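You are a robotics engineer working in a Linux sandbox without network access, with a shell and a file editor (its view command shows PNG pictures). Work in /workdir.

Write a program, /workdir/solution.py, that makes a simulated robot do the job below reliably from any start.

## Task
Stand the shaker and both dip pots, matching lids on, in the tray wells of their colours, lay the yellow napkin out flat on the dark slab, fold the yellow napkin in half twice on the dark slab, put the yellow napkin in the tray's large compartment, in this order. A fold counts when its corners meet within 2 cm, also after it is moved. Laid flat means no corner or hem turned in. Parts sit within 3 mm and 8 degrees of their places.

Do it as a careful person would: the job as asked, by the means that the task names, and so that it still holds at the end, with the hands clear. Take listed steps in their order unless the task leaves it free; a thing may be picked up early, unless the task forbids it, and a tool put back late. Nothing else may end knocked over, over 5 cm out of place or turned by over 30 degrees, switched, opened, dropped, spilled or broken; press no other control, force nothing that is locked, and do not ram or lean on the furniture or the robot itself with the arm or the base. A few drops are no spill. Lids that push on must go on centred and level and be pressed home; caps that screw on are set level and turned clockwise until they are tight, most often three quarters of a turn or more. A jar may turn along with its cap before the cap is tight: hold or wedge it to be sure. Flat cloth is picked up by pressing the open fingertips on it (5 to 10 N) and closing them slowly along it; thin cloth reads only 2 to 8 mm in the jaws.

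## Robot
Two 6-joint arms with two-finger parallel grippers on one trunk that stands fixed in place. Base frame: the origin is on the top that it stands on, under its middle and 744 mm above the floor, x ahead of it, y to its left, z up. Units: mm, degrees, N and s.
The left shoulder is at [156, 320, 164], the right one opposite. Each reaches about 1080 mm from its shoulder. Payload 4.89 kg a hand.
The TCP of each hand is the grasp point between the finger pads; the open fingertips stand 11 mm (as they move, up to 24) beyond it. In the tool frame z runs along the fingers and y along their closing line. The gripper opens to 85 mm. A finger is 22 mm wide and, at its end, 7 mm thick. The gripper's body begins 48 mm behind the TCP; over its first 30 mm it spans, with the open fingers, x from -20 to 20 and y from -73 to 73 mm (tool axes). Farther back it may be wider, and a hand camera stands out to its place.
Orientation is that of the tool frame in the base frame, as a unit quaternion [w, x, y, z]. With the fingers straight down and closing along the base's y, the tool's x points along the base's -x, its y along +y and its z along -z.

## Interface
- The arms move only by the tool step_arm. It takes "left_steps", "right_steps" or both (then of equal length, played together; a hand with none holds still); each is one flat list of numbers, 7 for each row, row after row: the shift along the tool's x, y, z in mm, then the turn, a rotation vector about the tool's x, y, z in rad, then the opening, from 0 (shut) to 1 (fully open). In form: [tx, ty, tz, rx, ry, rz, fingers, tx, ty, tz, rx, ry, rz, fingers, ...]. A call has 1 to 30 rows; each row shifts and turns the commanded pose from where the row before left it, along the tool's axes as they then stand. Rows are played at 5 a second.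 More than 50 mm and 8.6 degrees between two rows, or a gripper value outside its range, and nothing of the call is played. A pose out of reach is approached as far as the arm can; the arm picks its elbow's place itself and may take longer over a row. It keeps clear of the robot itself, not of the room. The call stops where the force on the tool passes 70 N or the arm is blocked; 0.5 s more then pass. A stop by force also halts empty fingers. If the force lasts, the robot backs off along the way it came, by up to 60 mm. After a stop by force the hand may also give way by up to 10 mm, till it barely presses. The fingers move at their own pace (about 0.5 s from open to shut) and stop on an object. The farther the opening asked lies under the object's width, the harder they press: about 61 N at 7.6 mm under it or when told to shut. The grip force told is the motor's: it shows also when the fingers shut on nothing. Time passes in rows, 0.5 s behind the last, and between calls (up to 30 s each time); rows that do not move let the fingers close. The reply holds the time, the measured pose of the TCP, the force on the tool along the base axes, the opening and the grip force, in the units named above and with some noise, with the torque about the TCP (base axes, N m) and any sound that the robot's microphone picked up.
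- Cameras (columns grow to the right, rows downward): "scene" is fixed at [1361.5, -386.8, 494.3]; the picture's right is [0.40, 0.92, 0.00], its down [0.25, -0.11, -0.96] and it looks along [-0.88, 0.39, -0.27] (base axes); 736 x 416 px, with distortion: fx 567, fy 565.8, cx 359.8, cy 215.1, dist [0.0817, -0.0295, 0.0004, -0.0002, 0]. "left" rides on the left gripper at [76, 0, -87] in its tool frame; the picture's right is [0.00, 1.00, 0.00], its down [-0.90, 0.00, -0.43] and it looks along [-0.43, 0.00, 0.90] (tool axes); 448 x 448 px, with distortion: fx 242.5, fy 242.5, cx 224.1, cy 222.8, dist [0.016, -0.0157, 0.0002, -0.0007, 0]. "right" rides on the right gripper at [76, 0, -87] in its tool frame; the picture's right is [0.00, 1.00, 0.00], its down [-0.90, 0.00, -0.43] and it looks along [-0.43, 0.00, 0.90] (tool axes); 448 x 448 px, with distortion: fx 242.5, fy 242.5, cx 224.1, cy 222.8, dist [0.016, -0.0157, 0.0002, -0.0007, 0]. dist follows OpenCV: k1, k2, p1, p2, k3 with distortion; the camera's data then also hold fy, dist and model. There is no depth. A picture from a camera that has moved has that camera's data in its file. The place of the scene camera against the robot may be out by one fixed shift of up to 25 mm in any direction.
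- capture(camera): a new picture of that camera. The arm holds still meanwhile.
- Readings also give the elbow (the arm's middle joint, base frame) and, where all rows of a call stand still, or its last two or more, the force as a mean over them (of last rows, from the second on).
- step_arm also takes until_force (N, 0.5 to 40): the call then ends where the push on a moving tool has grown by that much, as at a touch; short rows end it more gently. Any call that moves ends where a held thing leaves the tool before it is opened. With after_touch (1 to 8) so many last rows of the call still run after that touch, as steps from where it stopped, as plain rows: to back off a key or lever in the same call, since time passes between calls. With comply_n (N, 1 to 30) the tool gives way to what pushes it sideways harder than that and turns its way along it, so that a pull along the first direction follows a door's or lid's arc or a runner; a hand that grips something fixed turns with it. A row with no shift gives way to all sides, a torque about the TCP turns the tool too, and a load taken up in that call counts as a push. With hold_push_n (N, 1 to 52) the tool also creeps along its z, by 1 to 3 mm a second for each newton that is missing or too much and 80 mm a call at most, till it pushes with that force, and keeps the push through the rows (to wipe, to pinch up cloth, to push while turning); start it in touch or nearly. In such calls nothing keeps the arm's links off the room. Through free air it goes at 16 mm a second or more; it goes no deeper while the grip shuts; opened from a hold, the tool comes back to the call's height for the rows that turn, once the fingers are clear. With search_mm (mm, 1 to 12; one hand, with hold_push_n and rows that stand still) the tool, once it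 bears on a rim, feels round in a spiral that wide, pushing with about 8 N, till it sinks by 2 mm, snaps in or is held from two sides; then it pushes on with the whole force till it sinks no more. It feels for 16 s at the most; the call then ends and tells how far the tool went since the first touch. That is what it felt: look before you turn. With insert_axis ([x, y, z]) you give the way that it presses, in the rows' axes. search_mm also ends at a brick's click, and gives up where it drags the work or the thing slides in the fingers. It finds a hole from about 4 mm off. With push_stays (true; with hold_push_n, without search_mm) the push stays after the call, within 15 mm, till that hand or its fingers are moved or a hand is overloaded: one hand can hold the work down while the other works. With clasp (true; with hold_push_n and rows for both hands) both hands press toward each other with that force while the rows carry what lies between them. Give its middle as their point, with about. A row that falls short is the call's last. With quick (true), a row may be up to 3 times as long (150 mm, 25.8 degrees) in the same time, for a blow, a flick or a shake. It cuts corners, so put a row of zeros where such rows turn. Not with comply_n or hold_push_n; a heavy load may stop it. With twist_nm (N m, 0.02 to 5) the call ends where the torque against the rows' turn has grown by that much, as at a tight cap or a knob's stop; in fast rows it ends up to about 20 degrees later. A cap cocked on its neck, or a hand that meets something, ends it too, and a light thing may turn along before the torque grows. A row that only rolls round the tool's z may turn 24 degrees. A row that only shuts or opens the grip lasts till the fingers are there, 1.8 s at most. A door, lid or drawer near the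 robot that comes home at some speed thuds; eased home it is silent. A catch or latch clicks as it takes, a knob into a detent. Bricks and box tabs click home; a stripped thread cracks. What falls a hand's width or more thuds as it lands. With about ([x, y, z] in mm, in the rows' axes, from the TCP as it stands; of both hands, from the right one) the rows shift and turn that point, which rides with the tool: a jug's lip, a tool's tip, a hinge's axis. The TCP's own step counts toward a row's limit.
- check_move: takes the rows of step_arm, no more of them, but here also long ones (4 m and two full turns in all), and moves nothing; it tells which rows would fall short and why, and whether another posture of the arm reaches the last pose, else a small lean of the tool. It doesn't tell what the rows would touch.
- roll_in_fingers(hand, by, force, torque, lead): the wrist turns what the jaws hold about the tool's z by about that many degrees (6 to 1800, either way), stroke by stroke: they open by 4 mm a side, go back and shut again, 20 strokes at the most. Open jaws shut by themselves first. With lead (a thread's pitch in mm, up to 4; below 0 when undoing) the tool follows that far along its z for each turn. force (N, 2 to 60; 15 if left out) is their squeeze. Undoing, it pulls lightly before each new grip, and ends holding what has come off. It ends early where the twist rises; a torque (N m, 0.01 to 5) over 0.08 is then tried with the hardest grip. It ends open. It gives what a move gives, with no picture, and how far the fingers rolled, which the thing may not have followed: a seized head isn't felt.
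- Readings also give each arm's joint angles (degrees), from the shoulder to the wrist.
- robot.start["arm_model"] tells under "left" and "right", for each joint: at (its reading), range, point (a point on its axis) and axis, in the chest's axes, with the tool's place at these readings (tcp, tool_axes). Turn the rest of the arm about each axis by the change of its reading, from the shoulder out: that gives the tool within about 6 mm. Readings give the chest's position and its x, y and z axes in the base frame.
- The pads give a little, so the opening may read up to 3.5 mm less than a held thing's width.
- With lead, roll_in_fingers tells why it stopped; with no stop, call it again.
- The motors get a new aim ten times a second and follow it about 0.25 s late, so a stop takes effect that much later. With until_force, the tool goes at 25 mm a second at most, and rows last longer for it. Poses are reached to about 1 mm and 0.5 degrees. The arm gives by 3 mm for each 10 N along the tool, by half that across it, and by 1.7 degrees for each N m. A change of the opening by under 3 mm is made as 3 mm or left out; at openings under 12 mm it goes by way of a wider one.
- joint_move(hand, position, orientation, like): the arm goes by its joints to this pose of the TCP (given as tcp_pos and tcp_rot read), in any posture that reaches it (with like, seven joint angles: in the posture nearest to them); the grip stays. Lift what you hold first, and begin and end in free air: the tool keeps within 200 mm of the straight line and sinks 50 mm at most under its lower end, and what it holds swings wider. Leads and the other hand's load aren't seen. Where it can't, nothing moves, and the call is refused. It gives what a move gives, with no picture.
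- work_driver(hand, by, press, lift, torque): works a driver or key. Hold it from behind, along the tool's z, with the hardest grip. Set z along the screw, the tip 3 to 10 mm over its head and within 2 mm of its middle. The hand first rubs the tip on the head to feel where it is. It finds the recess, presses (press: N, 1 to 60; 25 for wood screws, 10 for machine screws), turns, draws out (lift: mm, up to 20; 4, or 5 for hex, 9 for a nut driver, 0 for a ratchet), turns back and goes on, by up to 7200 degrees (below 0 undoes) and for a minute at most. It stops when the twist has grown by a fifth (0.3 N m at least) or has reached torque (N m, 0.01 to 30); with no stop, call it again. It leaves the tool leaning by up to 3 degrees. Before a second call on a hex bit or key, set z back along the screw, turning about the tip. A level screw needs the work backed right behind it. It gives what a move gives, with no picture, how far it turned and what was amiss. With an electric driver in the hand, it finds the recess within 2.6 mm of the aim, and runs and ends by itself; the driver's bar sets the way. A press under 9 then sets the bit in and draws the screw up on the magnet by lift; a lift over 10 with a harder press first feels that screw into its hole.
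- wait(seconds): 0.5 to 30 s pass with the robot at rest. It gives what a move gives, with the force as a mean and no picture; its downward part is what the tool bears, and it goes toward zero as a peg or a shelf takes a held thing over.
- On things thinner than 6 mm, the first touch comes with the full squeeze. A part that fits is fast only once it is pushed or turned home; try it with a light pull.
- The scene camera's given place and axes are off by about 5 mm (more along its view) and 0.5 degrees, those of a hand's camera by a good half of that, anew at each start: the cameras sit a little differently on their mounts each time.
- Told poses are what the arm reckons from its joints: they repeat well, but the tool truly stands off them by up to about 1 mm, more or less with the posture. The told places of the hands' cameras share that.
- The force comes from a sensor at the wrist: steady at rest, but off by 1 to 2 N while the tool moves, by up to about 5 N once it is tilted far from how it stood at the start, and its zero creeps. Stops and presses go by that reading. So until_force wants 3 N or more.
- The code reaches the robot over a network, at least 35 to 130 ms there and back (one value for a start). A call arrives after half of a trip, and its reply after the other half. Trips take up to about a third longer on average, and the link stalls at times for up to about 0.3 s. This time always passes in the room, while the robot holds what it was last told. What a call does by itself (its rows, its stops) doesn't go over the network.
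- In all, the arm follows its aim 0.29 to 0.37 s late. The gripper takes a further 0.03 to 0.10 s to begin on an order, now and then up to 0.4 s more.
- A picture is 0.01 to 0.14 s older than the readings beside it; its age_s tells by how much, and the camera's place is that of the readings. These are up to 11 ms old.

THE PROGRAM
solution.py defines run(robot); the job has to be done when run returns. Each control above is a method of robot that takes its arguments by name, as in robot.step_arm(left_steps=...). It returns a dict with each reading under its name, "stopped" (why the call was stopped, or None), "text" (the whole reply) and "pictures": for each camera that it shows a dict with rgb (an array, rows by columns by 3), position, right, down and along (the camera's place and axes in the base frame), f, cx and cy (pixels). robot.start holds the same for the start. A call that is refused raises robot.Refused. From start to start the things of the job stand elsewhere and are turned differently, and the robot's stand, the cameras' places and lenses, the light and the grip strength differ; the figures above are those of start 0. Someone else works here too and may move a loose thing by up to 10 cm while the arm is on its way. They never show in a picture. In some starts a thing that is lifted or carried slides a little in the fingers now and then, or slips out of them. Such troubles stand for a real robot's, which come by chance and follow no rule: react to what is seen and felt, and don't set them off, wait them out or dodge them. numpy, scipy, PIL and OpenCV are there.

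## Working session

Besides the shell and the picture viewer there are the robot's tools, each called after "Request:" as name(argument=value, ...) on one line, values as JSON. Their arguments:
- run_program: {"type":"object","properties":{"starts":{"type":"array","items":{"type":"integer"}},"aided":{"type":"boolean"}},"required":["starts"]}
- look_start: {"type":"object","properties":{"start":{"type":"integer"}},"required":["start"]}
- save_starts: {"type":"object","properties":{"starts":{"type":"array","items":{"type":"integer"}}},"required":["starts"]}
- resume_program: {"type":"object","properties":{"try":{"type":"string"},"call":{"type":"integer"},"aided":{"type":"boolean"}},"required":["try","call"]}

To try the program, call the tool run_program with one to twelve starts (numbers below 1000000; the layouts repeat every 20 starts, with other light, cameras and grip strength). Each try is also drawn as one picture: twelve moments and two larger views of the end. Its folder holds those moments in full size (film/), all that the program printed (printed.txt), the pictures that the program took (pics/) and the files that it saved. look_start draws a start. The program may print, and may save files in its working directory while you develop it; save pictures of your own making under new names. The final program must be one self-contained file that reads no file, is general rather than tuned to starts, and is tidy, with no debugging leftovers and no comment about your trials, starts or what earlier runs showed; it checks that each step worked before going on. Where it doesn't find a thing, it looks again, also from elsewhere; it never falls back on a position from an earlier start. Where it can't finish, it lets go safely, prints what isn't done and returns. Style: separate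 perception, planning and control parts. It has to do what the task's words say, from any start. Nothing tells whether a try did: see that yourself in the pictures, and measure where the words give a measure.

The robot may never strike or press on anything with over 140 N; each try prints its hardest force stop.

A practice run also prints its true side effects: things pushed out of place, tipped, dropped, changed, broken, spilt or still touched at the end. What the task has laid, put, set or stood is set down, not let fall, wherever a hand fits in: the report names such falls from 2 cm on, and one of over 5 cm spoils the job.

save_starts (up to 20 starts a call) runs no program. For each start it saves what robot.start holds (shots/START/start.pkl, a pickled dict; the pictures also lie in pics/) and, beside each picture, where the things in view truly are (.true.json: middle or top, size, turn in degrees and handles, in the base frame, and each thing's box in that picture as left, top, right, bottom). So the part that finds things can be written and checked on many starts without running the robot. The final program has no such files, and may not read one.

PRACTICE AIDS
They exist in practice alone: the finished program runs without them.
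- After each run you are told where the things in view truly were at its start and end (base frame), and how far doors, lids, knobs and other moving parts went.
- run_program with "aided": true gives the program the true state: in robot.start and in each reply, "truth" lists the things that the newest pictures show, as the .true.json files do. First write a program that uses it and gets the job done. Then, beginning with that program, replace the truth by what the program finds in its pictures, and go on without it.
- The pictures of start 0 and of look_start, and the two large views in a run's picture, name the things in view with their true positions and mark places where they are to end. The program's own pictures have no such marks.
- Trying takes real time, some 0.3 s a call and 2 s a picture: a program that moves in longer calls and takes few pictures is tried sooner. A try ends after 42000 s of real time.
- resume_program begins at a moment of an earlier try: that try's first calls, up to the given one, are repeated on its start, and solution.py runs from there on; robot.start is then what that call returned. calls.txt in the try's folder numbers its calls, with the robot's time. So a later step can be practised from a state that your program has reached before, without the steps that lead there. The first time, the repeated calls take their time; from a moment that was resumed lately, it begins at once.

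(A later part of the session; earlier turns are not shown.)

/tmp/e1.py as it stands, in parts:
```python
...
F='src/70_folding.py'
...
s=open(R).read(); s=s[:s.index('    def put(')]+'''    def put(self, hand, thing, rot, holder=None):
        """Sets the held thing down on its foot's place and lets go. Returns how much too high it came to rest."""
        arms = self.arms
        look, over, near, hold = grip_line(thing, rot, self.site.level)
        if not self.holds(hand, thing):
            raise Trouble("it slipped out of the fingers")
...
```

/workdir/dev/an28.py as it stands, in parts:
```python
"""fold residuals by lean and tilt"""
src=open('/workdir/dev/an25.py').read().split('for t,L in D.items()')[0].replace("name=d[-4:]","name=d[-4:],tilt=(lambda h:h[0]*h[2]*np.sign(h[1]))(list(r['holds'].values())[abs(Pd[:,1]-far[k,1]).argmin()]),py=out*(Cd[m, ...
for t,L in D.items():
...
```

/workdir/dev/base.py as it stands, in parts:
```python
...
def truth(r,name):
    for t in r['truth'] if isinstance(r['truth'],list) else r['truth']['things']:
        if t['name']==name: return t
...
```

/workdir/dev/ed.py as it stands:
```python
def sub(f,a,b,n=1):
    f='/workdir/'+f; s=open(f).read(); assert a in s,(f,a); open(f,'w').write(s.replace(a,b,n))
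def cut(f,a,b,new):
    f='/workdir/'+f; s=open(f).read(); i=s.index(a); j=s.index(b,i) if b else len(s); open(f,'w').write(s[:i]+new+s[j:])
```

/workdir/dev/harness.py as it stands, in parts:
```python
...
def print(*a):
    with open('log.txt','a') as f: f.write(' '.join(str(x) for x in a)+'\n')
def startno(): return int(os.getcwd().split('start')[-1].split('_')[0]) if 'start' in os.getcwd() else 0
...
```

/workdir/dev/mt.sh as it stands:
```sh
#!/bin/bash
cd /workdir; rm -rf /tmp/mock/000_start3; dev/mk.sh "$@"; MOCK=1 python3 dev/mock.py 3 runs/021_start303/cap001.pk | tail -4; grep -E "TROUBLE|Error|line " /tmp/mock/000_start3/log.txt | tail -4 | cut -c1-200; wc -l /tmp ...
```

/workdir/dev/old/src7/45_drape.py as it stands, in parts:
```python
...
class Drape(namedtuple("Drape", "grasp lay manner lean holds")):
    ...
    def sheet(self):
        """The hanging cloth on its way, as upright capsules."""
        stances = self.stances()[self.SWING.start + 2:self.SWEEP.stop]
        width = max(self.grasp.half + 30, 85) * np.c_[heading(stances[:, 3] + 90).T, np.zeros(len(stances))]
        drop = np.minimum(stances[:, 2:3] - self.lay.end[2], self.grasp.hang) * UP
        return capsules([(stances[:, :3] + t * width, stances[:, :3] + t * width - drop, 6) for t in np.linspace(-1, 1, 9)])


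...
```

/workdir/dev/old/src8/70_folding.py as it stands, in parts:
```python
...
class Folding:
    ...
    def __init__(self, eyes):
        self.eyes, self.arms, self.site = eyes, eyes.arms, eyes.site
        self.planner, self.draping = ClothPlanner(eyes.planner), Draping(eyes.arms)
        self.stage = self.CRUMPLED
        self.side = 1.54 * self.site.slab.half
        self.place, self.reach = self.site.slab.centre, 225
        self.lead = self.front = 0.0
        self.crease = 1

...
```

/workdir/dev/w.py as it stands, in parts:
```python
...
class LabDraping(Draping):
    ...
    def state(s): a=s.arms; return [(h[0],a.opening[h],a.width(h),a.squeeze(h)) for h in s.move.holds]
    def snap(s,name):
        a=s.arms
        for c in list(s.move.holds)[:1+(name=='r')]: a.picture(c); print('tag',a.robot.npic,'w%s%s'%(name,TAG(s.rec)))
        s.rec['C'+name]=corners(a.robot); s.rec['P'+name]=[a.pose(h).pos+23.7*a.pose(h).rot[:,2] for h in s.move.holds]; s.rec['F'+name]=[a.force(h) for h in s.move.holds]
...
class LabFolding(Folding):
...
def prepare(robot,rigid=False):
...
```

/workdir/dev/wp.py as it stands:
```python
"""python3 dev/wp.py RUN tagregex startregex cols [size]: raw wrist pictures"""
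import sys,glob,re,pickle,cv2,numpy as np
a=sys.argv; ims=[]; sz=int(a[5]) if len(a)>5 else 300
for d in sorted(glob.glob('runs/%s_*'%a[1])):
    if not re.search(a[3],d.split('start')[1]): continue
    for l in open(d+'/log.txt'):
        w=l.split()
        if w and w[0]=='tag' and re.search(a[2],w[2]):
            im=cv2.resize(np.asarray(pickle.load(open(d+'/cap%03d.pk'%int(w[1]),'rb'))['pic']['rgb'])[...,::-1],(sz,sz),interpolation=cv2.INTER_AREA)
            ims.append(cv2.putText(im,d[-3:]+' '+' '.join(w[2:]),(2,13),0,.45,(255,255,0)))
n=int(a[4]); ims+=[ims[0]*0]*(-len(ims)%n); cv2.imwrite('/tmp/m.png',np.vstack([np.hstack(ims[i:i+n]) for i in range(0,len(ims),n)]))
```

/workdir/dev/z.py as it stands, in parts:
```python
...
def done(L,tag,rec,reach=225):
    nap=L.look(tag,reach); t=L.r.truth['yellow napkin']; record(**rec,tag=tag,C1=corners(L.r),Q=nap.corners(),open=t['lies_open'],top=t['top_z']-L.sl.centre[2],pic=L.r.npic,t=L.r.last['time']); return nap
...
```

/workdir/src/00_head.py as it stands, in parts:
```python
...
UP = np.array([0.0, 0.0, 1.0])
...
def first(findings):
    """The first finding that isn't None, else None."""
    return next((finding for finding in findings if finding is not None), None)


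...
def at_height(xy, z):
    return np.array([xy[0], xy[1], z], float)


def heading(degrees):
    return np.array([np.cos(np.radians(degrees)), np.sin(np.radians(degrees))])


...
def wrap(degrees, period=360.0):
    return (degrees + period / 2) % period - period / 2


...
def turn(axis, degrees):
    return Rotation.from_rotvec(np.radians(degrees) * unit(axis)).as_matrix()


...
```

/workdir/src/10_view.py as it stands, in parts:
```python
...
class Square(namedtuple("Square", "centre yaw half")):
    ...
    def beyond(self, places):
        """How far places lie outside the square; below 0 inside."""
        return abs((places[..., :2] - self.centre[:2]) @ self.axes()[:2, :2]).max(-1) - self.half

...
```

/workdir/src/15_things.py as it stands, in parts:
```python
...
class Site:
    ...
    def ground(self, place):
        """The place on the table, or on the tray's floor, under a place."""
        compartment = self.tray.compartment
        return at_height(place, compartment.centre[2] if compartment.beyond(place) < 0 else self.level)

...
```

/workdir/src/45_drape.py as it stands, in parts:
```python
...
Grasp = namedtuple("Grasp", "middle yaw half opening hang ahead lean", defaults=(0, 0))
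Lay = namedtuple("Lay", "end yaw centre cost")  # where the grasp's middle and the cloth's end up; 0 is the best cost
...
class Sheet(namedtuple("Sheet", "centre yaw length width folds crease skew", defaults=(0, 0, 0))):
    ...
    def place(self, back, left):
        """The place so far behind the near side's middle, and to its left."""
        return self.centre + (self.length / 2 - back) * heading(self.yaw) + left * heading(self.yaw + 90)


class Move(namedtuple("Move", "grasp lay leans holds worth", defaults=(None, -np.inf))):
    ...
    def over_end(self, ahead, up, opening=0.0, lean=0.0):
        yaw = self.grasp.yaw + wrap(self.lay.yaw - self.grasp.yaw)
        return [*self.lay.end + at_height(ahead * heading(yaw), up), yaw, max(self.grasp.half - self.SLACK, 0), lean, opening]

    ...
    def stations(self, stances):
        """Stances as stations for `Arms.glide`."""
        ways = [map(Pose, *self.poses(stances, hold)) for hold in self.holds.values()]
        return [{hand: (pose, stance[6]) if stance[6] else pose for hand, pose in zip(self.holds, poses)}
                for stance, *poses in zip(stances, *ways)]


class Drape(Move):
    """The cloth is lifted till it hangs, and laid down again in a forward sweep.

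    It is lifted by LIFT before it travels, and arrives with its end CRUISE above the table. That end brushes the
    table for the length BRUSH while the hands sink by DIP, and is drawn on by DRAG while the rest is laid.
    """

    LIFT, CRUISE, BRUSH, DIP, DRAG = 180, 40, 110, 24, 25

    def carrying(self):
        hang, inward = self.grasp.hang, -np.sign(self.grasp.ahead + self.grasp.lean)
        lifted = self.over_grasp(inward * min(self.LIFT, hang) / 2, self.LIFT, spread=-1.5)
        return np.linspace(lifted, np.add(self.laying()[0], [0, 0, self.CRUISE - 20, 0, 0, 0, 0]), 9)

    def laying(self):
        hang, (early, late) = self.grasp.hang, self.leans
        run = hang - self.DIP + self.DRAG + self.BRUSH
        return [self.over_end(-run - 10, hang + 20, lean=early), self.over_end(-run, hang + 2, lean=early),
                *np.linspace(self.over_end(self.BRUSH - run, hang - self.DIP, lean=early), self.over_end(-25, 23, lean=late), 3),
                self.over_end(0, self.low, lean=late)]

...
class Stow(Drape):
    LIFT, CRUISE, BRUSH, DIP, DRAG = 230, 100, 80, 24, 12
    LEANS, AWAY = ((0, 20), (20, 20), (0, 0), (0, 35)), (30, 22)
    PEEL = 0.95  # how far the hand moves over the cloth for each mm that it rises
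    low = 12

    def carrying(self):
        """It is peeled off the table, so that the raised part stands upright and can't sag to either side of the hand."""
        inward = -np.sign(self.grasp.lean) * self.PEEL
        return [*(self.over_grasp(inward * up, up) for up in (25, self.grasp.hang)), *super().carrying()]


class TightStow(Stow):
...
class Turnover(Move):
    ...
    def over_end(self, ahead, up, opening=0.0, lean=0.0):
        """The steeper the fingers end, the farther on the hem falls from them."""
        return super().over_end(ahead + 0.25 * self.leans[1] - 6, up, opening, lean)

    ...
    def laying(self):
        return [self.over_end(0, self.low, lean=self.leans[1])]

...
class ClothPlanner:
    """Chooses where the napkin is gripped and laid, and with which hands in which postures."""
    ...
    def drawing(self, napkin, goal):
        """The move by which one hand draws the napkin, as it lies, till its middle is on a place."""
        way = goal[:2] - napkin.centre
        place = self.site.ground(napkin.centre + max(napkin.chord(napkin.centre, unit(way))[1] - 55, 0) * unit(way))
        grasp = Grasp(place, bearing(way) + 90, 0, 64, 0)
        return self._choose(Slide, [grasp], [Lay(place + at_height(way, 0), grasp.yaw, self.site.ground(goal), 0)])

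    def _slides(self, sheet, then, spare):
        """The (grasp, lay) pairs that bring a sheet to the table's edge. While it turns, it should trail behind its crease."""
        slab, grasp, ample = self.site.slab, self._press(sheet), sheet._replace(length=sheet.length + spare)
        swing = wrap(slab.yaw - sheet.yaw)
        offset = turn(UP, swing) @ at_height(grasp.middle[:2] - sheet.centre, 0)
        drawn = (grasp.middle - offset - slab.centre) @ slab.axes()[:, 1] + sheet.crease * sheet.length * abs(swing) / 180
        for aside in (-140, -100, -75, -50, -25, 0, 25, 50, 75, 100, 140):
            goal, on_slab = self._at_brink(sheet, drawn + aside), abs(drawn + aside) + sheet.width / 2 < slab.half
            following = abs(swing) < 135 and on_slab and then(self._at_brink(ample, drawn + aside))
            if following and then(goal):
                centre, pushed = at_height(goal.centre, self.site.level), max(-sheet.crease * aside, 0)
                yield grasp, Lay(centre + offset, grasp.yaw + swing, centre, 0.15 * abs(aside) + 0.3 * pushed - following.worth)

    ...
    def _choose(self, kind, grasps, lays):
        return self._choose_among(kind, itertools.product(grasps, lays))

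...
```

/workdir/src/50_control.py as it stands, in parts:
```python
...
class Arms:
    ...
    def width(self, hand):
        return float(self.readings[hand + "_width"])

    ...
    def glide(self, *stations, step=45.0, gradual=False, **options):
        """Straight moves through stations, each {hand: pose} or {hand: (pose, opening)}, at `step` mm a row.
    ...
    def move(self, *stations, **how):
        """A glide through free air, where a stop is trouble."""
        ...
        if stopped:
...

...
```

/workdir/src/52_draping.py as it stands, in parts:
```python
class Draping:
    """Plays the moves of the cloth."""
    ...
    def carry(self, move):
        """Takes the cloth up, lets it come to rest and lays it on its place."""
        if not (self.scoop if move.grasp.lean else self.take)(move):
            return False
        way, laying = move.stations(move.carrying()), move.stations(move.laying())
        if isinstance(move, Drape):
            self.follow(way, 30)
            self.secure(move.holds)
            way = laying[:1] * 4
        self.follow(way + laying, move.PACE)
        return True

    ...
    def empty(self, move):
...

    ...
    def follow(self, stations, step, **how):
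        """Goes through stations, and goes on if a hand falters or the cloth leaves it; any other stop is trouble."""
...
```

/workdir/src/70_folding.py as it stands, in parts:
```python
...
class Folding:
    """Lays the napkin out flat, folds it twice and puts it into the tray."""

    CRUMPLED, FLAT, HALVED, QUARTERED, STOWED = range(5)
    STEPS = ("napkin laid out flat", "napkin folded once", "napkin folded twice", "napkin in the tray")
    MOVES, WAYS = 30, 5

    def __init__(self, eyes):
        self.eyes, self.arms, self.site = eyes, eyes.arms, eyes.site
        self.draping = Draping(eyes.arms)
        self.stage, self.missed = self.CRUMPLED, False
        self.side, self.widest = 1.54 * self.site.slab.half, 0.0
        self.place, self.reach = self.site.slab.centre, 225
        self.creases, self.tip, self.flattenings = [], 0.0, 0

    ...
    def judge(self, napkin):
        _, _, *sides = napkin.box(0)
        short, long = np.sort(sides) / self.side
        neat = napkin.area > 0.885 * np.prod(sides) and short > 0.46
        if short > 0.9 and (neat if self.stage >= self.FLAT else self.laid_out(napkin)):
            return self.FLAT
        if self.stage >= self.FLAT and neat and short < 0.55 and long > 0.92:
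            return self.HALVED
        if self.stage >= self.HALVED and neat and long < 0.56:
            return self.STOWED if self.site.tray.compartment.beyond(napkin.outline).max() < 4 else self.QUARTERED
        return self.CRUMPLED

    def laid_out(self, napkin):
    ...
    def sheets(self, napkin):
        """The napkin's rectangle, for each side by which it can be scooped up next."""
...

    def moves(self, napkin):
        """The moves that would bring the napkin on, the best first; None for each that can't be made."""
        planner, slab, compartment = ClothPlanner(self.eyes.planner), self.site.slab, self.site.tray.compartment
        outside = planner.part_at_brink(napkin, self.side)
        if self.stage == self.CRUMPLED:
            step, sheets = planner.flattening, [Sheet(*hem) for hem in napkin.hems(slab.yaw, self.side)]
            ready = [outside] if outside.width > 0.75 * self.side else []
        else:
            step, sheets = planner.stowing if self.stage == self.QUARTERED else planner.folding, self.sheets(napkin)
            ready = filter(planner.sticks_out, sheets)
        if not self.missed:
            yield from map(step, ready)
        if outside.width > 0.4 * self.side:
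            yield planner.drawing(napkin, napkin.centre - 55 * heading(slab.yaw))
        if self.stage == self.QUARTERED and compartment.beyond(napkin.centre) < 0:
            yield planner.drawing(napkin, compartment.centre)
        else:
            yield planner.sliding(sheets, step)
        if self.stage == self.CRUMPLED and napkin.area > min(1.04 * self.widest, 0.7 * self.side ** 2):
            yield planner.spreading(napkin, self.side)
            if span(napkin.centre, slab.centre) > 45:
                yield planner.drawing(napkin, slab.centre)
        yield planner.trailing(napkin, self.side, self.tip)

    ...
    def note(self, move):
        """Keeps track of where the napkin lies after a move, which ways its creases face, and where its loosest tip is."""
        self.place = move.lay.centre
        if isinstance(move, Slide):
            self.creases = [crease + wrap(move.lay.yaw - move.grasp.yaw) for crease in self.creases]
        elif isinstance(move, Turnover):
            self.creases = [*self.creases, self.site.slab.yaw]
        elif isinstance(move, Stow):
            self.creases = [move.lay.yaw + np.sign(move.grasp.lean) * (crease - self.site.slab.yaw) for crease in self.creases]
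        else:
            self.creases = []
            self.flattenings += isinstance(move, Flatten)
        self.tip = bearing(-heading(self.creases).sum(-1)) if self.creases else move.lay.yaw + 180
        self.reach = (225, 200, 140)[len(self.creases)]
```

```bash
cd /workdir; cat src/50_control.py; cat dev/e45.py; cat dev/e43.py | cut -c1-240 | head -30
```

```text
# ======================================================================================
# Control
# ======================================================================================

def pose_of(stop):
    """A hand's part of a station is a pose, or a pose with an opening."""
    return stop if isinstance(stop, Pose) else stop[0]


class Arms:
    """Turns poses in the base frame into the robot's relative steps, and keeps its latest readings."""

    MAX_ROWS = 30
    GIVE = 0.22  # mm by which a hand on cloth yields to each newton
    FELL_SHORT = "fell short"

    def __init__(self, robot, planner):
        self.robot = robot
        self.planner = planner
        self.readings = robot.start
        self.aim = {hand: self.pose(hand) for hand in HANDS}
        self.opening = {hand: 0.0 if self.readings[hand + "_grip_force"] > 5 else min(self.width(hand), FULL_OPENING)
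                        for hand in HANDS}

    def pose(self, hand):
        w, x, y, z = self.readings[hand + "_tcp_rot"]
        return Pose(np.array(self.readings[hand + "_tcp_pos"], float), Rotation.from_quat([x, y, z, w]).as_matrix())

    def width(self, hand):
        return float(self.readings[hand + "_width"])

    def squeeze(self, hand):
        return float(self.readings[hand + "_grip_force"])

    def force(self, hand):
        """The force on a tool; a mean if it has stood still."""
        return np.array(self.readings.get(hand + "_mean force", self.readings[hand + "_ft_force"]), float)

    def joints(self, hand):
        reckoned = arm_joints(hand, self.aim[hand])
        return np.delete(self.readings[hand + "_joint angles"], 2) if np.isnan(reckoned).any() else reckoned

    def wait(self, seconds=0.5):
        self.readings = self.robot.wait(seconds=seconds)

    def picture(self, camera):
        return self.robot.capture(camera=camera)["pictures"][camera]

    def _rows(self, hand, path):
        rows, last = [], self.aim[hand]
        for pose, opening in path:
            rows += [*(last.rot.T @ (pose.pos - last.pos)), *Rotation.from_matrix(last.rot.T @ pose.rot).as_rotvec(),
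                     np.clip(opening / FULL_OPENING, 0, 1)]
            last = pose
        return [float(value) for value in rows]

    def _rebase(self, hands, trust):
        for hand in hands:
            self.aim[hand] = between(self.aim[hand], self.pose(hand), trust)

    def _astray(self, hand):
        pose, aim = self.pose(hand), self.aim[hand]
        slack = 0.5 * np.linalg.norm(self.force(hand))
        return np.linalg.norm(pose.pos - aim.pos) > 7 + slack or angle_between(pose.rot, aim.rot) > 3 + slack / 2

    def play(self, paths, **options):
        """Plays one (pose, opening) a row for each hand. Returns why it stopped early, or None."""
        for start in range(0, len(next(iter(paths.values()))), self.MAX_ROWS):
            parts = {hand: path[start:start + self.MAX_ROWS] for hand, path in paths.items()}
            steps = {hand + "_steps": self._rows(hand, part) for hand, part in parts.items()}
            try:
                self.readings = self.robot.step_arm(**steps, **options)
            except self.robot.Refused as refusal:
                return "was refused: %s" % refusal
            stopped = self.readings["stopped"]
            for hand, part in parts.items():
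                self.aim[hand], self.opening[hand] = part[-1]
            if not stopped and not options and any(map(self._astray, parts)):
                self.wait()
                stopped = self.FELL_SHORT if any(map(self._astray, parts)) else None
            if stopped or options:
                self._rebase(parts, 1.0)
            if stopped:
                return stopped
        return None

    def glide(self, *stations, step=45.0, gradual=False, **options):
        """Straight moves through stations, each {hand: pose} or {hand: (pose, opening)}, at `step` mm a row.

        The fingers take a new opening at once, or `gradual`ly along the way.
        """
        now = {hand: (self.aim[hand], self.opening[hand]) for station in stations for hand in station}
        paths = {hand: [] for hand in now}
        for station in stations:
            goal = {**now, **{hand: (to, now[hand][1]) if isinstance(to, Pose) else to for hand, to in station.items()}}
            rows = int(np.ceil(max(max(np.linalg.norm(goal[hand][0].pos - now[hand][0].pos) / step,
                                       angle_between(goal[hand][0].rot, now[hand][0].rot) / 8.0, 1) for hand in now)))
            for hand in now:
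                (start, was), (end, opening) = now[hand], goal[hand]
                paths[hand] += [(between(start, end, share), opening + gradual * (1 - share) * (was - opening))
                                for share in np.linspace(0, 1, rows + 1)[1:]]
            now = goal
        return self.play(paths, **options)

    def move(self, *stations, **how):
        """A glide through free air, where a stop is trouble."""
        stopped = self.glide(*stations, **how)
        if stopped:
            raise (NoWay if stopped == self.FELL_SHORT else Trouble)("a move " + stopped)
        self._rebase(stations[-1], 0.5)

    def grip(self, openings):
        return self.play({hand: [(self.aim[hand], opening)] * 2 for hand, opening in openings.items()})

    def touch(self, hand, depth, force=3.0, step=3.0):
        """Goes straight down till the tool meets something. Returns whether it did."""
        return bool(self.glide({hand: shifted(self.aim[hand], -depth * UP)}, step=step, until_force=force))

    def press(self, hands, force):
        """Lowers hands from just over the table till each bears on it with this force, or a little more."""
        self.wait()
        free = {hand: self.force(hand)[2] for hand in hands}
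        for _ in range(14):
            missing = {hand: force - self.force(hand)[2] + free[hand] for hand in hands}
            downs = {hand: 0 if -4 < lack < 1 else 1.5 if lack > force - 0.5 else self.GIVE * lack for hand, lack in missing.items()}
            if not any(downs.values()):
                return
            self.glide({hand: shifted(self.aim[hand], -down * UP) for hand, down in downs.items()})
            self.wait()

    def rise(self, *hands):
        """Lifts hands straight up to the height for travel."""
        top = self.planner.site.level + TRAVEL_HEIGHT + 30
        low = {hand: shifted(self.aim[hand], (top - self.aim[hand].pos[2]) * UP)
               for hand in hands if self.aim[hand].pos[2] < top - 20}
        if low:
            self.glide(low)

    def let_go(self):
        """Sets down whatever the hands still hold, opens them and lifts them clear."""
        for hand in HANDS:
            if self.width(hand) > max(self.opening[hand] + 3, 8):
                self.touch(hand, self.aim[hand].pos[2] - self.planner.site.level - 20, force=5, step=5)
        pinching = {hand: shifted(aim, (self.planner.site.level + 40 - aim.pos[2]) * UP)
                    for hand, aim in self.aim.items() if self.width(hand) < 8}
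        if pinching:
            self.glide(pinching, step=5, until_force=5)
        self.grip({hand: min(self.width(hand) + 20, FULL_OPENING) for hand in HANDS})
        self.rise(*HANDS)
        self.grip({hand: FULL_OPENING for hand in HANDS})

    def back_along(self, hand, path, step):
        """Takes a hand that has stopped on a path back to its first pose."""
        aim = self.aim[hand]
        passed = np.argmin([np.linalg.norm(pose.pos - aim.pos) + angle_between(pose.rot, aim.rot) for pose in path])
        self.glide(*[{hand: pose} for pose in path[:max(passed, 1)][::-1]], step=step)

    def _swing(self, hand, goal):
        """Takes an arm to a posture by a clear way, and back if it falls short. Returns whether it got there."""
        if abs(goal - self.joints(hand)).max() < 0.05:
            return True
        route = self.planner.route(hand, self.joints(hand), goal, self.joints(OTHER[hand]))
        if route is None:
            return False
        fine = np.vstack([np.linspace(a, b, int(abs(b - a).max() * 3) + 2) for a, b in zip(route, route[1:])])
        poses, path = [Pose(*pose) for pose in zip(*arm_shape(hand, fine)[0])], [self.aim[hand]]
        for pose, following in zip(poses, poses[1:]):
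            if np.linalg.norm(following.pos - path[-1].pos) > 47 or angle_between(following.rot, path[-1].rot) > 7.9:
                path.append(pose)
        try:
            self.move(*[{hand: pose} for pose in path[1:] + poses[-1:] * 3], step=49)
        except NoWay:
            self.planner.unreached.append((hand, self.joints(hand)))
            self.back_along(hand, path, 45)
            return False
        return True

    def make_way(self, hand, poses, cone):
        """Moves the other arm out of the way of poses that this hand is to take, and out of its camera's cone."""
        other = OTHER[hand]
        work = arm_joints(hand, stack(poses))
        work = np.vstack([np.linspace(self.joints(hand), work[0], 6), work])
        self.rise(*HANDS)
        self._swing(other, self.planner.best_rest(other, self.joints(other), work, cone))

    def travel(self, station, then=(), cone=None):
        """Takes the hands of a station to their raised poses, and makes sure that they can go on through others."""
        leader = next(iter(station))
        paths = {hand: [(to[hand], 0) if isinstance(to[hand], Pose) else to[hand] for to in then] for hand in station}
        self.make_way(leader, [station[leader], *(pose for pose, _ in paths[leader])], cone)
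        for hand, pose in station.items():
            if not self._swing(hand, arm_joints(hand, pose)):
                self._give_up(hand, pose)
        if then:
            steps = {hand + "_steps": self._rows(hand, path) for hand, path in paths.items()}
            short = re.search(r"(left|right) hand would fall short: rows? (\d+)", self.robot.check_move(**steps)["text"])
            if short:
                self._give_up(short[1], paths[short[1]][int(short[2]) - 1][0])

    def _give_up(self, hand, pose):
        self.planner.unreached.append((hand, arm_joints(hand, pose)))
        raise NoWay("no clear way for the %s arm" % hand)
class D45(LabDraping):
    def secure(s,hands):
        Draping.secure(s,hands)
        if isinstance(s.move,(Stow,Flatten)): s.snap('h')
class F45(LabFolding):
    LOOKS=20
def main(robot):
    eyes=prepare(robot,True); F=F45(eyes,D45)
    try: print('left',F.run())
    except Stop: pass
real_stowing=ClothPlanner.stowing
class D43(LabDraping):
    def secure(s,hands):
        Draping.secure(s,hands)
        if isinstance(s.move,Stow): s.snap('h')
class F43(LabFolding):
    LOOKS=24; stows=0
    def note(s,m): LabFolding.note(s,m); s.stows+=isinstance(m,Stow)
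    def after(s,was,st,nap):
        if s.n>s.LOOKS or was>=3 and st<3 or s.n>12 and st<2: raise Stop
        ClothPlanner.CORNER_INSET=s.var['ci']=(48,48,40,56,48)[min(s.stows,4)]; ClothPlanner.CREASE_INSET=s.var['pi']=(38,38,50,50,38)[min(s.stows,4)]
def main(robot):
    k=startno()//20%12; eyes=prepare(robot,True); F=F43(eyes,D43); v=F.var=dict(crease=k<7,hold=k%2,brush=(60,100)[k//2%2],ci=0,pi=0)
    Folding.BY_CREASE=v['crease']; Draping.HOLD=v['hold']; Flatten.BRUSH=v['brush']
    def stowing(self,sheet):
        if F.stows>=4: return real_stowing(self,sheet)
        sl=self.site.slab; hang=sheet.length-sheet.overhang; aside=sheet.crease*(self.CORNER_INSET-sheet.width/2); middle=self._on_brink(sheet.place(0,aside),sheet.yaw); face=(1,-1)[(F.stows+k)%2]
        cs=[sl.centre+sl.axes()@[50,y,0] for y in (80,-80)]
        return self._choose_among(Stow,[(g,Lay(c+sl.axes()@[hang-sheet.length/2,face*aside,0],sl.yaw,c,-.03*span(c,middle))) for g in self._scoops(middle,face,0,hang) for c in cs])
    ClothPlanner.stowing=stowing
    try: print('left',F.run())
    except Stop: pass
```

```bash
cd /workdir; python3 dev/wp.py 040 'w[hd]in' '.' 6 280
```

```text
(no output)
```

View /tmp/m.png

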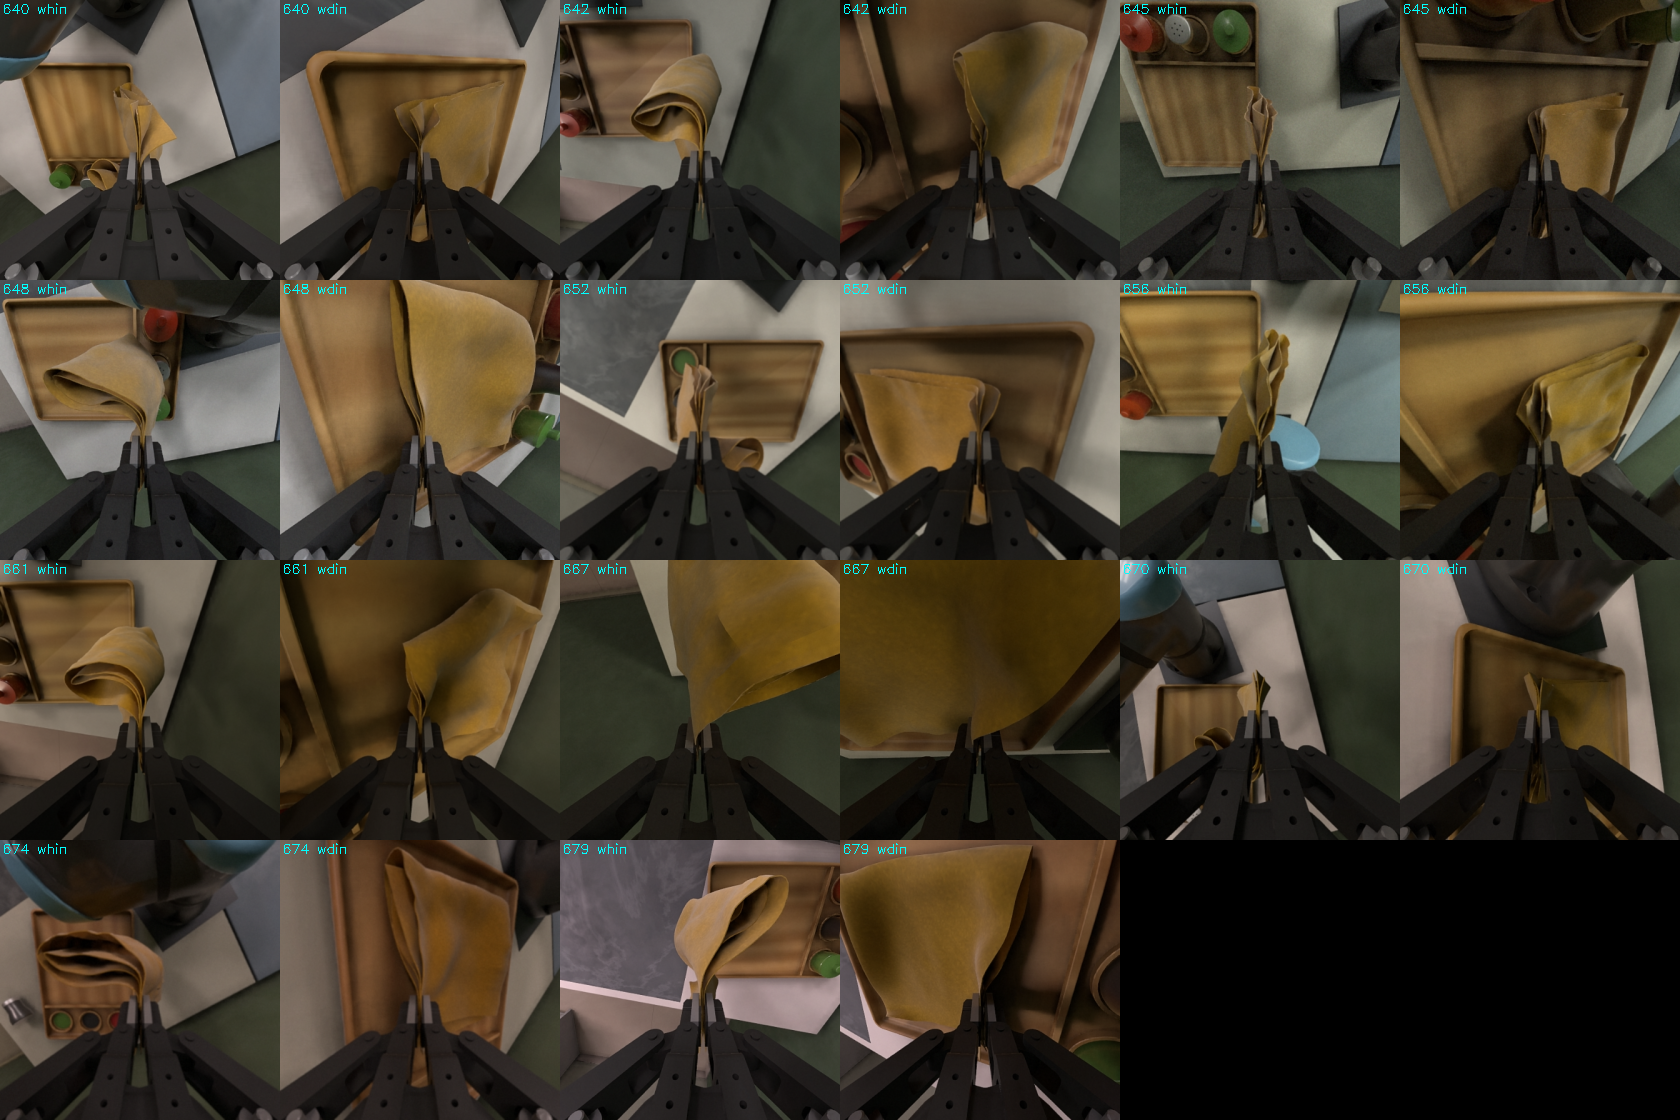

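```bash
cd /workdir; cat > /tmp/e.py <<'EOF'
import sys; sys.path.insert(0,'/workdir/dev')
from ed import *
f='src/50_control.py'
sub(f,'''    def glide(self, *stations, step=45.0, gradual=False, **options):
        """Straight moves through stations, each {hand: pose} or {hand: (pose, opening)}, at `step` mm a row.
''','''    def glide(self, *stations, step=45.0, swing=8.0, gradual=False, **options):
        """Straight moves through stations, each {hand: pose} or {hand: (pose, opening)}, at `step` mm and `swing` degrees a row.
''')
sub(f,"now[hand][0].rot) / 8.0, 1)","now[hand][0].rot) / swing, 1)")
f='src/52_draping.py'
sub(f,"self.follow(way, 30)","self.follow(way, move.STRIDE, swing=move.SWING)")
f='src/45_drape.py'
sub(f,'''    LIFT, CRUISE, BRUSH, DIP, DRAG = 180, 40, 110, 24, 25
''','''    LIFT, CRUISE, BRUSH, DIP, DRAG = 180, 40, 110, 24, 25
    STRIDE, SWING = 30, 8  # the step and the turn of a row while it is carried
''')
sub(f,'''    PEEL = 0.95  # how''','''    STRIDE, SWING = 10, 2.5
    PEEL = 0.95  # how''')
sub(f,'''    def _slides(self, sheet, then, spare):''','''    def smoothing(self, sheet, width):
        """The move that pulls a pleat out of a folded sheet, by drawing the end of its crease aside till it has its full width."""
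        outward = sheet.crease * at_height(heading(sheet.yaw + 90), 0)
        grasp = Grasp(self.site.ground(sheet.place(25, 0)) + (sheet.width / 2 - 18) * outward, sheet.yaw, 0, 10, 0)
        lay = Lay(grasp.middle + (width - sheet.width) * outward, sheet.yaw, self.site.ground(sheet.centre), 0)
        return self._choose(Slide, [grasp], [lay])

    def _slides(self, sheet, then, spare):''')
EOF
python3 /tmp/e.py; cat dev/harness.py; cat src/55_eyes.py; cat src/90_run.py
```

```text
# ---------------- dev harness ----------------
import os, pickle, time, traceback, builtins
def print(*a):
    with open('log.txt','a') as f: f.write(' '.join(str(x) for x in a)+'\n')
def startno(): return int(os.getcwd().split('start')[-1].split('_')[0]) if 'start' in os.getcwd() else 0
def runno(): return int(os.path.basename(os.getcwd()).split('_')[0])
def things(r):
    t=r.get('truth') or []
    return {x['name']:x for x in (t if isinstance(t,list) else t['things'])}
class Proxy:
    def __init__(s,r):
        s._r=r; s.start=r.start; s.Refused=r.Refused; s.n=0; s.truth=things(r.start); s.npic=0; s.last=r.start
    def __getattr__(s,name):
        f=getattr(s._r,name)
        def call(**kw):
            r=f(**kw); s.n+=1
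            if name=='check_move':
                if 'every row' not in r['text']: print('   check',r['text'][:200])
                return r
            s.truth.update(things(r)); s.fresh=things(r)
            if name=='capture':
                s.npic+=1
                pickle.dump({'pic':r['pictures'][kw['camera']],'truth':things(r),'cam':kw['camera'],'read':{k:v for k,v in s.last.items() if k not in('pictures','truth','text')}},open('cap%03d.pk'%s.npic,'wb'))
                print('  #%d cap%03d %s'%(s.n,s.npic,kw['camera']))
            else:
                s.last=r
                hs=[h for h in HANDS if h+'_steps' in kw] or HANDS
                print('  #%d t%.1f'%(s.n,r['time']),name[:4],*['%s %s F%s w%.1f g%.0f'%(h[0].upper(),r[h+'_tcp_pos'],r[h+'_ft_force'],r[h+'_width'],r[h+'_grip_force'])+(' m%.1f'%r[h+'_mean force'][2] if name=='wait' and h+'_mean force' in r else '') for h in hs],(r['stopped'] or '')[:110], r.get('sound') or '')
            return r
        return call
def save(n,im): cv2.imwrite(n+'.png',im[...,::-1])
def run(robot):
    t0=time.time()
    try: main(Proxy(robot))
    except Exception:
        print(traceback.format_exc()); builtins.print('EXC',traceback.format_exc()[-300:])
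    print('real',round(time.time()-t0))
def report_rigid(robot):
    T=robot.truth
    if 'bamboo tasting tray' not in T: return
    tr=T['bamboo tasting tray']; sc=tr['size'][1]/322; A=turn(UP,tr['yaw']); z=tr['foot_top_z'][0]
    print('RIGID',*['%.1f/z%d/t%d'%(span(T[n]['centre'],T[n[:-4]]['centre'] if 'lid' in n else tr['centre']+A@[k*74.5,114.4,0]*sc),T[n]['foot_top_z'][0]-z,T[n]['tilt']) for n,k in(('pepper shaker',0),('salsa pot',-1),('guacamole pot',1),('salsa pot lid',-1),('guacamole pot lid',1)) if n in T])
def start_eyes(robot):
    eyes=Eyes(Arms(robot,Planner(Site()))); eyes.find_bearings(); pickle.dump((tuple(eyes.site.slab),eyes.mounts,eyes.whites),open('eyes.pk','wb')); return eyes
def nap_truth(robot):
    t=robot.truth['yellow napkin']; C=np.array(t['own_corners']); D=sorted(int(np.linalg.norm(C[i]-C[j])) for i in range(4) for j in range(i))
    return t,C,D
def note(robot,tag,nap):
    t,C,D=nap_truth(robot); Q=nap.corners(); print('tag',robot.npic,tag)
    print('>',tag,'open',t['lies_open'],'top',round(t['top_z']-C[:,2].min()),'D',[d for d in D if d<100] or D[:4],'vis',[int(span(a,b)) for a,b in zip(Q,np.roll(Q,1,0))],[int(-nap.depth(q)) for q in Q],round(nap.area**.5))
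    return t,C,D


class Eyes:
    """Takes the hand cameras to where they are needed, and keeps the site up to date with what they show."""

    CALIBRATION_VIEWS = ((-90, 400, 17), (0, 430, 40), (90, 400, 17), (180, 330, 5))  # yaw, distance, tilt
    THINGS = (("red", "pot"), ("green", "pot"), ("red", "lid"), ("green", "lid"), ("grey", "shaker"))

    def __init__(self, arms):
        self.arms, self.planner, self.site = arms, arms.planner, arms.planner.site
        self.mounts = {hand: np.zeros(6) for hand in HANDS}
        self.whites = {hand: 1.0 for hand in HANDS}
        self.overviews = []

    def view(self, hand):
        own, other = (arm_shape(side, self.arms.joints(side))[1] for side in (hand, OTHER[hand]))
        return View(self.arms.picture(hand), self.mounts[hand], self.whites[hand], joined(part(own, ARM), other, TRUNK))

    def aim_at(self, target, distance, hands=None, yaws=range(0, 360, 20), tilts=(17, 32, 2), sight=17):
        """Brings a camera to look at a place, from above if it can. Returns its hand, or None."""
        hands = hands or (HANDS if target[1] > 150 else HANDS[::-1])
        for tilt, hand, _ in itertools.product(tilts, hands, range(2)):
            rots = np.array([tool_rot(yaw, tilt) for yaw in yaws])
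            pose = self.planner.view_pose(hand, np.asarray(target, float), distance, self.arms.joints(hand), rots, sight)
            if pose is not None:
                try:
                    self.arms.travel({hand: pose}, cone=view_cone(pose, target))
                    return hand
                except NoWay:
                    continue
        return None

    def look(self, target, distance, **how):
        """A view of a place, in a list that is empty if no camera gets there."""
        hand = self.aim_at(target, distance, **how)
        return [self.view(hand)] if hand else []

    def _assume_wall(self, normal):
        """Till the table's end has been seen, the room is taken to end where the left arm does."""
        links = arm_shape("left", self.arms.joints("left"))[1]
        self.site.wall = normal, (np.maximum(links.starts @ normal, links.ends @ normal) + links.radii).max() + 18

    def _slab_pictures(self, hand, slab):
        """Pictures of the whole slab from all sides, and close ones of its front corners."""
        for yaw, distance, tilt in self.CALIBRATION_VIEWS:
            if self.aim_at(slab.centre, distance, [hand], MIRROR[hand][1] * (yaw + np.arange(-40, 41, 20)), (tilt, 17)):
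                yield self.arms.picture(hand)
        for left in (0.65, -0.65):
            if self.aim_at(slab.centre + slab.half * slab.axes() @ [0.8, left, 0], 280, [hand], slab.yaw + np.arange(-40, 41, 20)):
                yield self.arms.picture(hand)

    def find_bearings(self):
        """Finds the slab, and by its edges the table's height and how the cameras truly sit."""
        self._assume_wall(np.array([0.0, 1.0, 0.0]))
        slab = first(find_slab(view) for side in (-40, 140, -200) for view in self.look((320, side, 0), 520))
        if slab is None:
            raise Trouble("the dark slab isn't to be seen")
        self.site.slab = slab
        self._assume_wall(slab.axes()[:, 1])
        pictures = [(hand, picture) for hand in HANDS[::-1] for picture in self._slab_pictures(hand, slab)]
        self.site.slab, self.mounts = calibrate(pictures, slab)
        self.site.level = self.site.slab.centre[2]
        views = {hand: [View(picture, self.mounts[hand]) for side, picture in pictures if side == hand] for hand in HANDS}
        self.whites = {hand: table_white(views[hand], self.site.slab) if views[hand] else 1.0 for hand in HANDS}
        self.site.brink = find_brink(views["left"] + views["right"], self.site.slab)
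        if self.site.brink is None:
            raise Trouble("the table's front edge isn't to be seen")

    def survey(self):
        """Looks over the whole table, each time from other places, and finds its end."""
        slab, self.overviews = self.site.slab, []
        for ahead, left in ((0, 430), (-200, 130), (20, -130), (-200, -350), (60, -450)):
            target = slab.centre + slab.axes() @ at_height((ahead, left) + self.planner.random.uniform(-30, 30, 2), 0)
            self.overviews += self.look(target, 500)
        self.site.wall = find_wall(self.overviews, slab) or self.site.wall
        self.site.bare = bare_reach(self.overviews, self.site.grid())

    def take_stock(self):
        """Finds the tray and all things anew, and makes sure of each from close by. A fallen thing may hide a well."""
        self.survey()
        site = self.site
        pattern = site.tray or tray_from_wells(site.level * UP, at_height((2 * WELL_PITCH, 0), site.level), 90)
        guess = find_tray(self.overviews, site.grid(), pattern, ["well", "pot", "lid"] if site.tray else ["well"])
        likely = guess and (not site.tray or span(guess.compartment.centre, site.tray.compartment.centre) < 160)
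        tray = self.see_tray(guess) if likely else None
        if not (tray or site.astray):
            raise Trouble("the tray isn't to be seen")
        site.tray = tray or site.tray
        if not site.astray:
            self.check_seats()
        site.things = {key: in_place(site.tray, key) for key in site.seated}
        for key in sorted(self.THINGS, key=lambda key: key in site.astray):
            found = site.things.get(key) or self.find(key)
            if found:
                site.things[key] = found

    def check_seats(self):
        """Counts things as seated only if the topmost one in their well is seen there."""
        tops = {key[0]: in_place(self.site.tray, key) for key in self.site.seated}
        full = [colour for colour, top in tops.items() if self.first_seen([top])]
        self.site.seated = [key for key in self.site.seated if key[0] in full]

    def first_seen(self, guesses):
        """The first of some guessed things that a close look from above, or else one from aside, bears out."""
        return first(measure_thing(view, guess) for tilts in ((17, 32, 2), (32, 2, 17)) for guess in guesses
                     for view in self.look(guess.circle(), 270, tilts=tilts))

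    def find(self, key):
        """A thing as it stands or, if it has gone astray, as it lies; None if it isn't to be seen."""
        site, grid = self.site, self.site.grid()
        guesses = likely_things(self.overviews, grid, site.free_room(grid) < 20, *key, site.tray.scale)
        standing = self.first_seen([guess.stood_on(site.ground(guess.foot)) for guess in guesses] + [in_place(site.tray, key)])
        found = self.find_fallen(key, standing) or standing if key in site.astray else standing
        if standing and np.linalg.norm(found.foot - standing.foot) < 5:
            site.astray.discard(key)
            return standing
        site.astray.add(key)
        return found

    def find_fallen(self, key, guess):
        """A thing in whatever way it lies, sought first where it is guessed and last in its place; None if it isn't seen."""
        site, grid, pattern = self.site, self.site.grid(), in_place(self.site.tray, key)
        places = likely_fallen(self.overviews, grid, site.free_room(grid, wells=False) < 0, pattern)
        found = self.best_fallen(pattern, [guess.middle(), *places] if guess else places)
        return found or self.best_fallen(pattern, [pattern.middle()])

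    def best_fallen(self, pattern, places):
        """The thing at that one of some places where looks from three sides show it best; None if it is at none."""
        best, least = None, 0.42
        for place in places:
            views = [view for yaw in (0, 120, 240)
                     for view in self.look(place, 270, yaws=yaw + np.arange(-40, 41, 20), tilts=(-12, 47))]
            if len(views) > 1:
                room = min(self.site.free_room(place, wells=False), 0)
                thing, score = fit_fallen(views, pattern, place, on_top=room < -12)
                if score > least and self.site.free_room(thing.middle(), wells=False) > room - 12:
                    best, least = thing, score
            if least > 0.6:
                break
        return best

    def see_tray(self, guess):
        return first(measure_tray(view, guess) for view in self.look(guess.wells["grey"].foot, 290))

    def check_tray(self):
        """Finds the tray anew unless it is seen to stand where it did."""
        known, seen = self.site.tray, self.see_tray(self.site.tray)
        if seen is None or max(span(well.foot, known.wells[colour].foot) for colour, well in seen.wells.items()) > 6:
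            self.take_stock()

    def see_napkin(self, place, reach):
        """The napkin from above, which is thought to lie within a reach of a place; else it is sought farther."""
        site, views = self.site, []
        squarely = site.slab.yaw + np.add.outer((0, 90, 180, 270), (-15, 0, 15)).ravel()
        for distance, off in ((max(2.35 * reach, 280), 0), (520, 0), (520, 130), (520, 130), (520, 200)):
            target = site.ground(place[:2] + off * heading(self.planner.random.uniform(0, 360)))
            views += (self.look(target, distance, yaws=squarely, tilts=(8, 20), sight=8)
                      or self.look(target, distance, tilts=(8, 20, 32), sight=8))
            grid = level_grid(place, 600, 1.0, site.ground(place)[2] + 3)
            napkin = views and find_napkin(views, grid, site.on_tray(grid))
            if napkin:
                return napkin
        raise Trouble("the napkin isn't to be seen")


# ======================================================================================
# The job
# ======================================================================================

def get_bearings(eyes):
    """Returns whether the table has been found and measured."""
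    for _ in range(3):
        try:
            eyes.find_bearings()
            return True
        except Trouble as trouble:
            print("Trouble: %s." % trouble)
            eyes.arms.let_go()
    return False


def run(robot):
    """Does the job's steps in their order, as far as they work out, and prints those that aren't done."""
    eyes = Eyes(Arms(robot, Planner(Site())))
    setting = Setting(eyes)
    unfolded = Folding(eyes).run() if get_bearings(eyes) and setting.run() else Folding.STEPS
    undone = [*("%s %s in its place" % key for key in setting.undone()), *unfolded]
    print("Not done: %s." % "; ".join(undone) if undone else "Done.")
```

```bash
cd /workdir; cat > /tmp/e.py <<'EOF'
import sys; sys.path.insert(0,'/workdir/dev')
from ed import *
f='src/70_folding.py'
sub(f,"MOVES, WAYS = 30, 5","MOVES, WAYS, SMOOTHINGS = 30, 5, 2")
sub(f,"self.stage, self.missed = self.CRUMPLED, False","self.stage, self.missed, self.dropped = self.CRUMPLED, False, False")
sub(f,"self.creases, self.tip, self.flattenings = [], 0.0, 0","self.creases, self.tip, self.flattenings, self.smoothings = [], 0.0, 0, 0")
sub(f,'''        if self.stage >= self.HALVED and neat and long < 0.56:
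            return self.STOWED if self.site.tray.compartment.beyond(napkin.outline).max() < 4 else self.QUARTERED
        return self.CRUMPLED
''','''        still_folded = self.stage >= self.QUARTERED and not self.dropped and napkin.area > 0.18 * self.side ** 2
        if self.stage >= self.HALVED and (neat or still_folded) and long < 0.57:
            inside = self.site.tray.compartment.beyond(napkin.outline).max() < 4
            return self.STOWED if inside and not self.smoothing(napkin) else self.QUARTERED
        return self.CRUMPLED
''')
sub(f,'''    def moves(self, napkin):''','''    def smoothing(self, napkin):
        """The move that pulls a pleat out of the folded napkin; None if it has none, or one that won't come out."""
        pleated = [sheet for sheet in self.sheets(napkin) if sheet.width < 0.46 * self.side and self.smoothings < self.SMOOTHINGS]
        return first(self.planner.smoothing(sheet, 0.515 * self.side) for sheet in pleated)

    def moves(self, napkin):''')
sub(f,"self.draping = Draping(eyes.arms)","self.planner, self.draping = ClothPlanner(eyes.planner), Draping(eyes.arms)")
sub(f,"            yield planner.drawing(napkin, compartment.centre)","            yield self.smoothing(napkin) or planner.drawing(napkin, compartment.centre)")
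sub(f,"self.planner.smoothing","ClothPlanner(self.eyes.planner).smoothing")
sub(f,"self.planner, self.draping = ClothPlanner(eyes.planner), Draping(eyes.arms)","self.draping = Draping(eyes.arms)")
sub(f,'''            self.creases = [crease + wrap(move.lay.yaw - move.grasp.yaw) for crease in self.creases]
''','''            self.creases = [crease + wrap(move.lay.yaw - move.grasp.yaw) for crease in self.creases]
            self.smoothings += 1
''')
sub(f,'''(crease - self.site.slab.yaw) for crease in self.creases]
''','''(crease - self.site.slab.yaw) for crease in self.creases]
            self.smoothings, self.dropped = 0, bool(self.draping.empty(move))
''')
EOF
python3 /tmp/e.py
cat > dev/e51.py <<'EOF'
class D51(LabDraping):
    BACK=True
    def run(s,m,done):
        if not (isinstance(m,Stow) and s.BACK): return LabDraping.run(s,m,done)
        return LabDraping.run(s,m,lambda _:done(s.home))
    def leave(s,m): LabDraping.leave(s,s.home if isinstance(m,Stow) and s.BACK else m)
    def secure(s,hands):
        Draping.secure(s,hands)
        if isinstance(s.move,Stow): s.snap('h')
    def scoop(s,m):
        if not isinstance(m,Stow): return LabDraping.scoop(s,m)
        r=Draping.scoop(s,m); s.rec['pinches'].append(s.state()); return r
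    def carry(s,m):
        r=LabDraping.carry(s,m)
        if not (r and isinstance(m,Stow) and s.BACK): return r
        o=s.rec['tray_open']=s.arms.robot.truth['yellow napkin']['lies_open']; g=m.grasp; end=g.middle-at_height(heading(g.yaw),0)*(45 if o<.235 else 0)
        A=turn(UP,g.yaw-m.lay.yaw); s.home=h=TightStow(g,Lay(end,g.yaw,end+A@(m.lay.centre-m.lay.end),0),(10,20),m.holds); hang=g.hang
        s.follow(m.stations([m.over_end(-24,25,lean=m.leans[0]),m.over_end(-.95*hang,hang,lean=m.leans[0]),*m.carrying()[:1:-1]]),18,swing=4)
        lay=h.stations(h.laying()); s.follow(lay[:1]*3+lay,12); return True
class F51(LabFolding):
    LOOKS=26; stows=0; CYCLES=8
    def note(s,m): LabFolding.note(s,m); s.stows+=isinstance(m,Stow)
    def moves(s,nap):
        if s.stage==3 and s.stows: yield s.smoothing(nap)
        yield from LabFolding.moves(s,nap)
    def after(s,was,st,nap):
        if s.n>s.LOOKS or was>=3 and st<3 or s.n>12 and st<2: raise Stop
        v=s.ORDER[s.stows%8]; s.var.update(slow=v&1,inset=(56,72)[v>>1&1],peel=(.95,.65)[v>>2&1])
        Stow.STRIDE,Stow.SWING=((30,8),(10,2.5))[v&1]; ClothPlanner.CORNER_INSET=s.var['inset']; Stow.PEEL=s.var['peel']
        s.draping.BACK=s.stows<s.CYCLES-1 and s.n<s.LOOKS-4
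def main(robot):
    eyes=prepare(robot); F=F51(eyes,D51); F.ORDER=np.random.default_rng(startno()).permutation(8).tolist()
    try: print('left',F.run())
    except Stop: pass
EOF
time dev/mt.sh dev/w.py dev/e51.py; cut -c1-200 /tmp/mock/000_start3/rec.jsonl | grep -o '"kind": "[A-Za-z]*"' | tr '\n' ' '
```

```text
mock done 3 752
17 /tmp/mock/000_start3/rec.jsonl
"kind": "Spread" "kind": "Slide" "kind": "Flatten" "kind": "Slide" "kind": "Turnover" "kind": "Slide" "kind": "Turnover" "kind": "Slide" "kind": "Stow" "kind": "Stow" "kind": "Stow" "kind": "Stow" "kind": "Stow" "kind": "Stow" "kind": "Stow" "kind": "Stow" 
real	0m24.092s
user	0m23.856s
sys	0m0.281s
```

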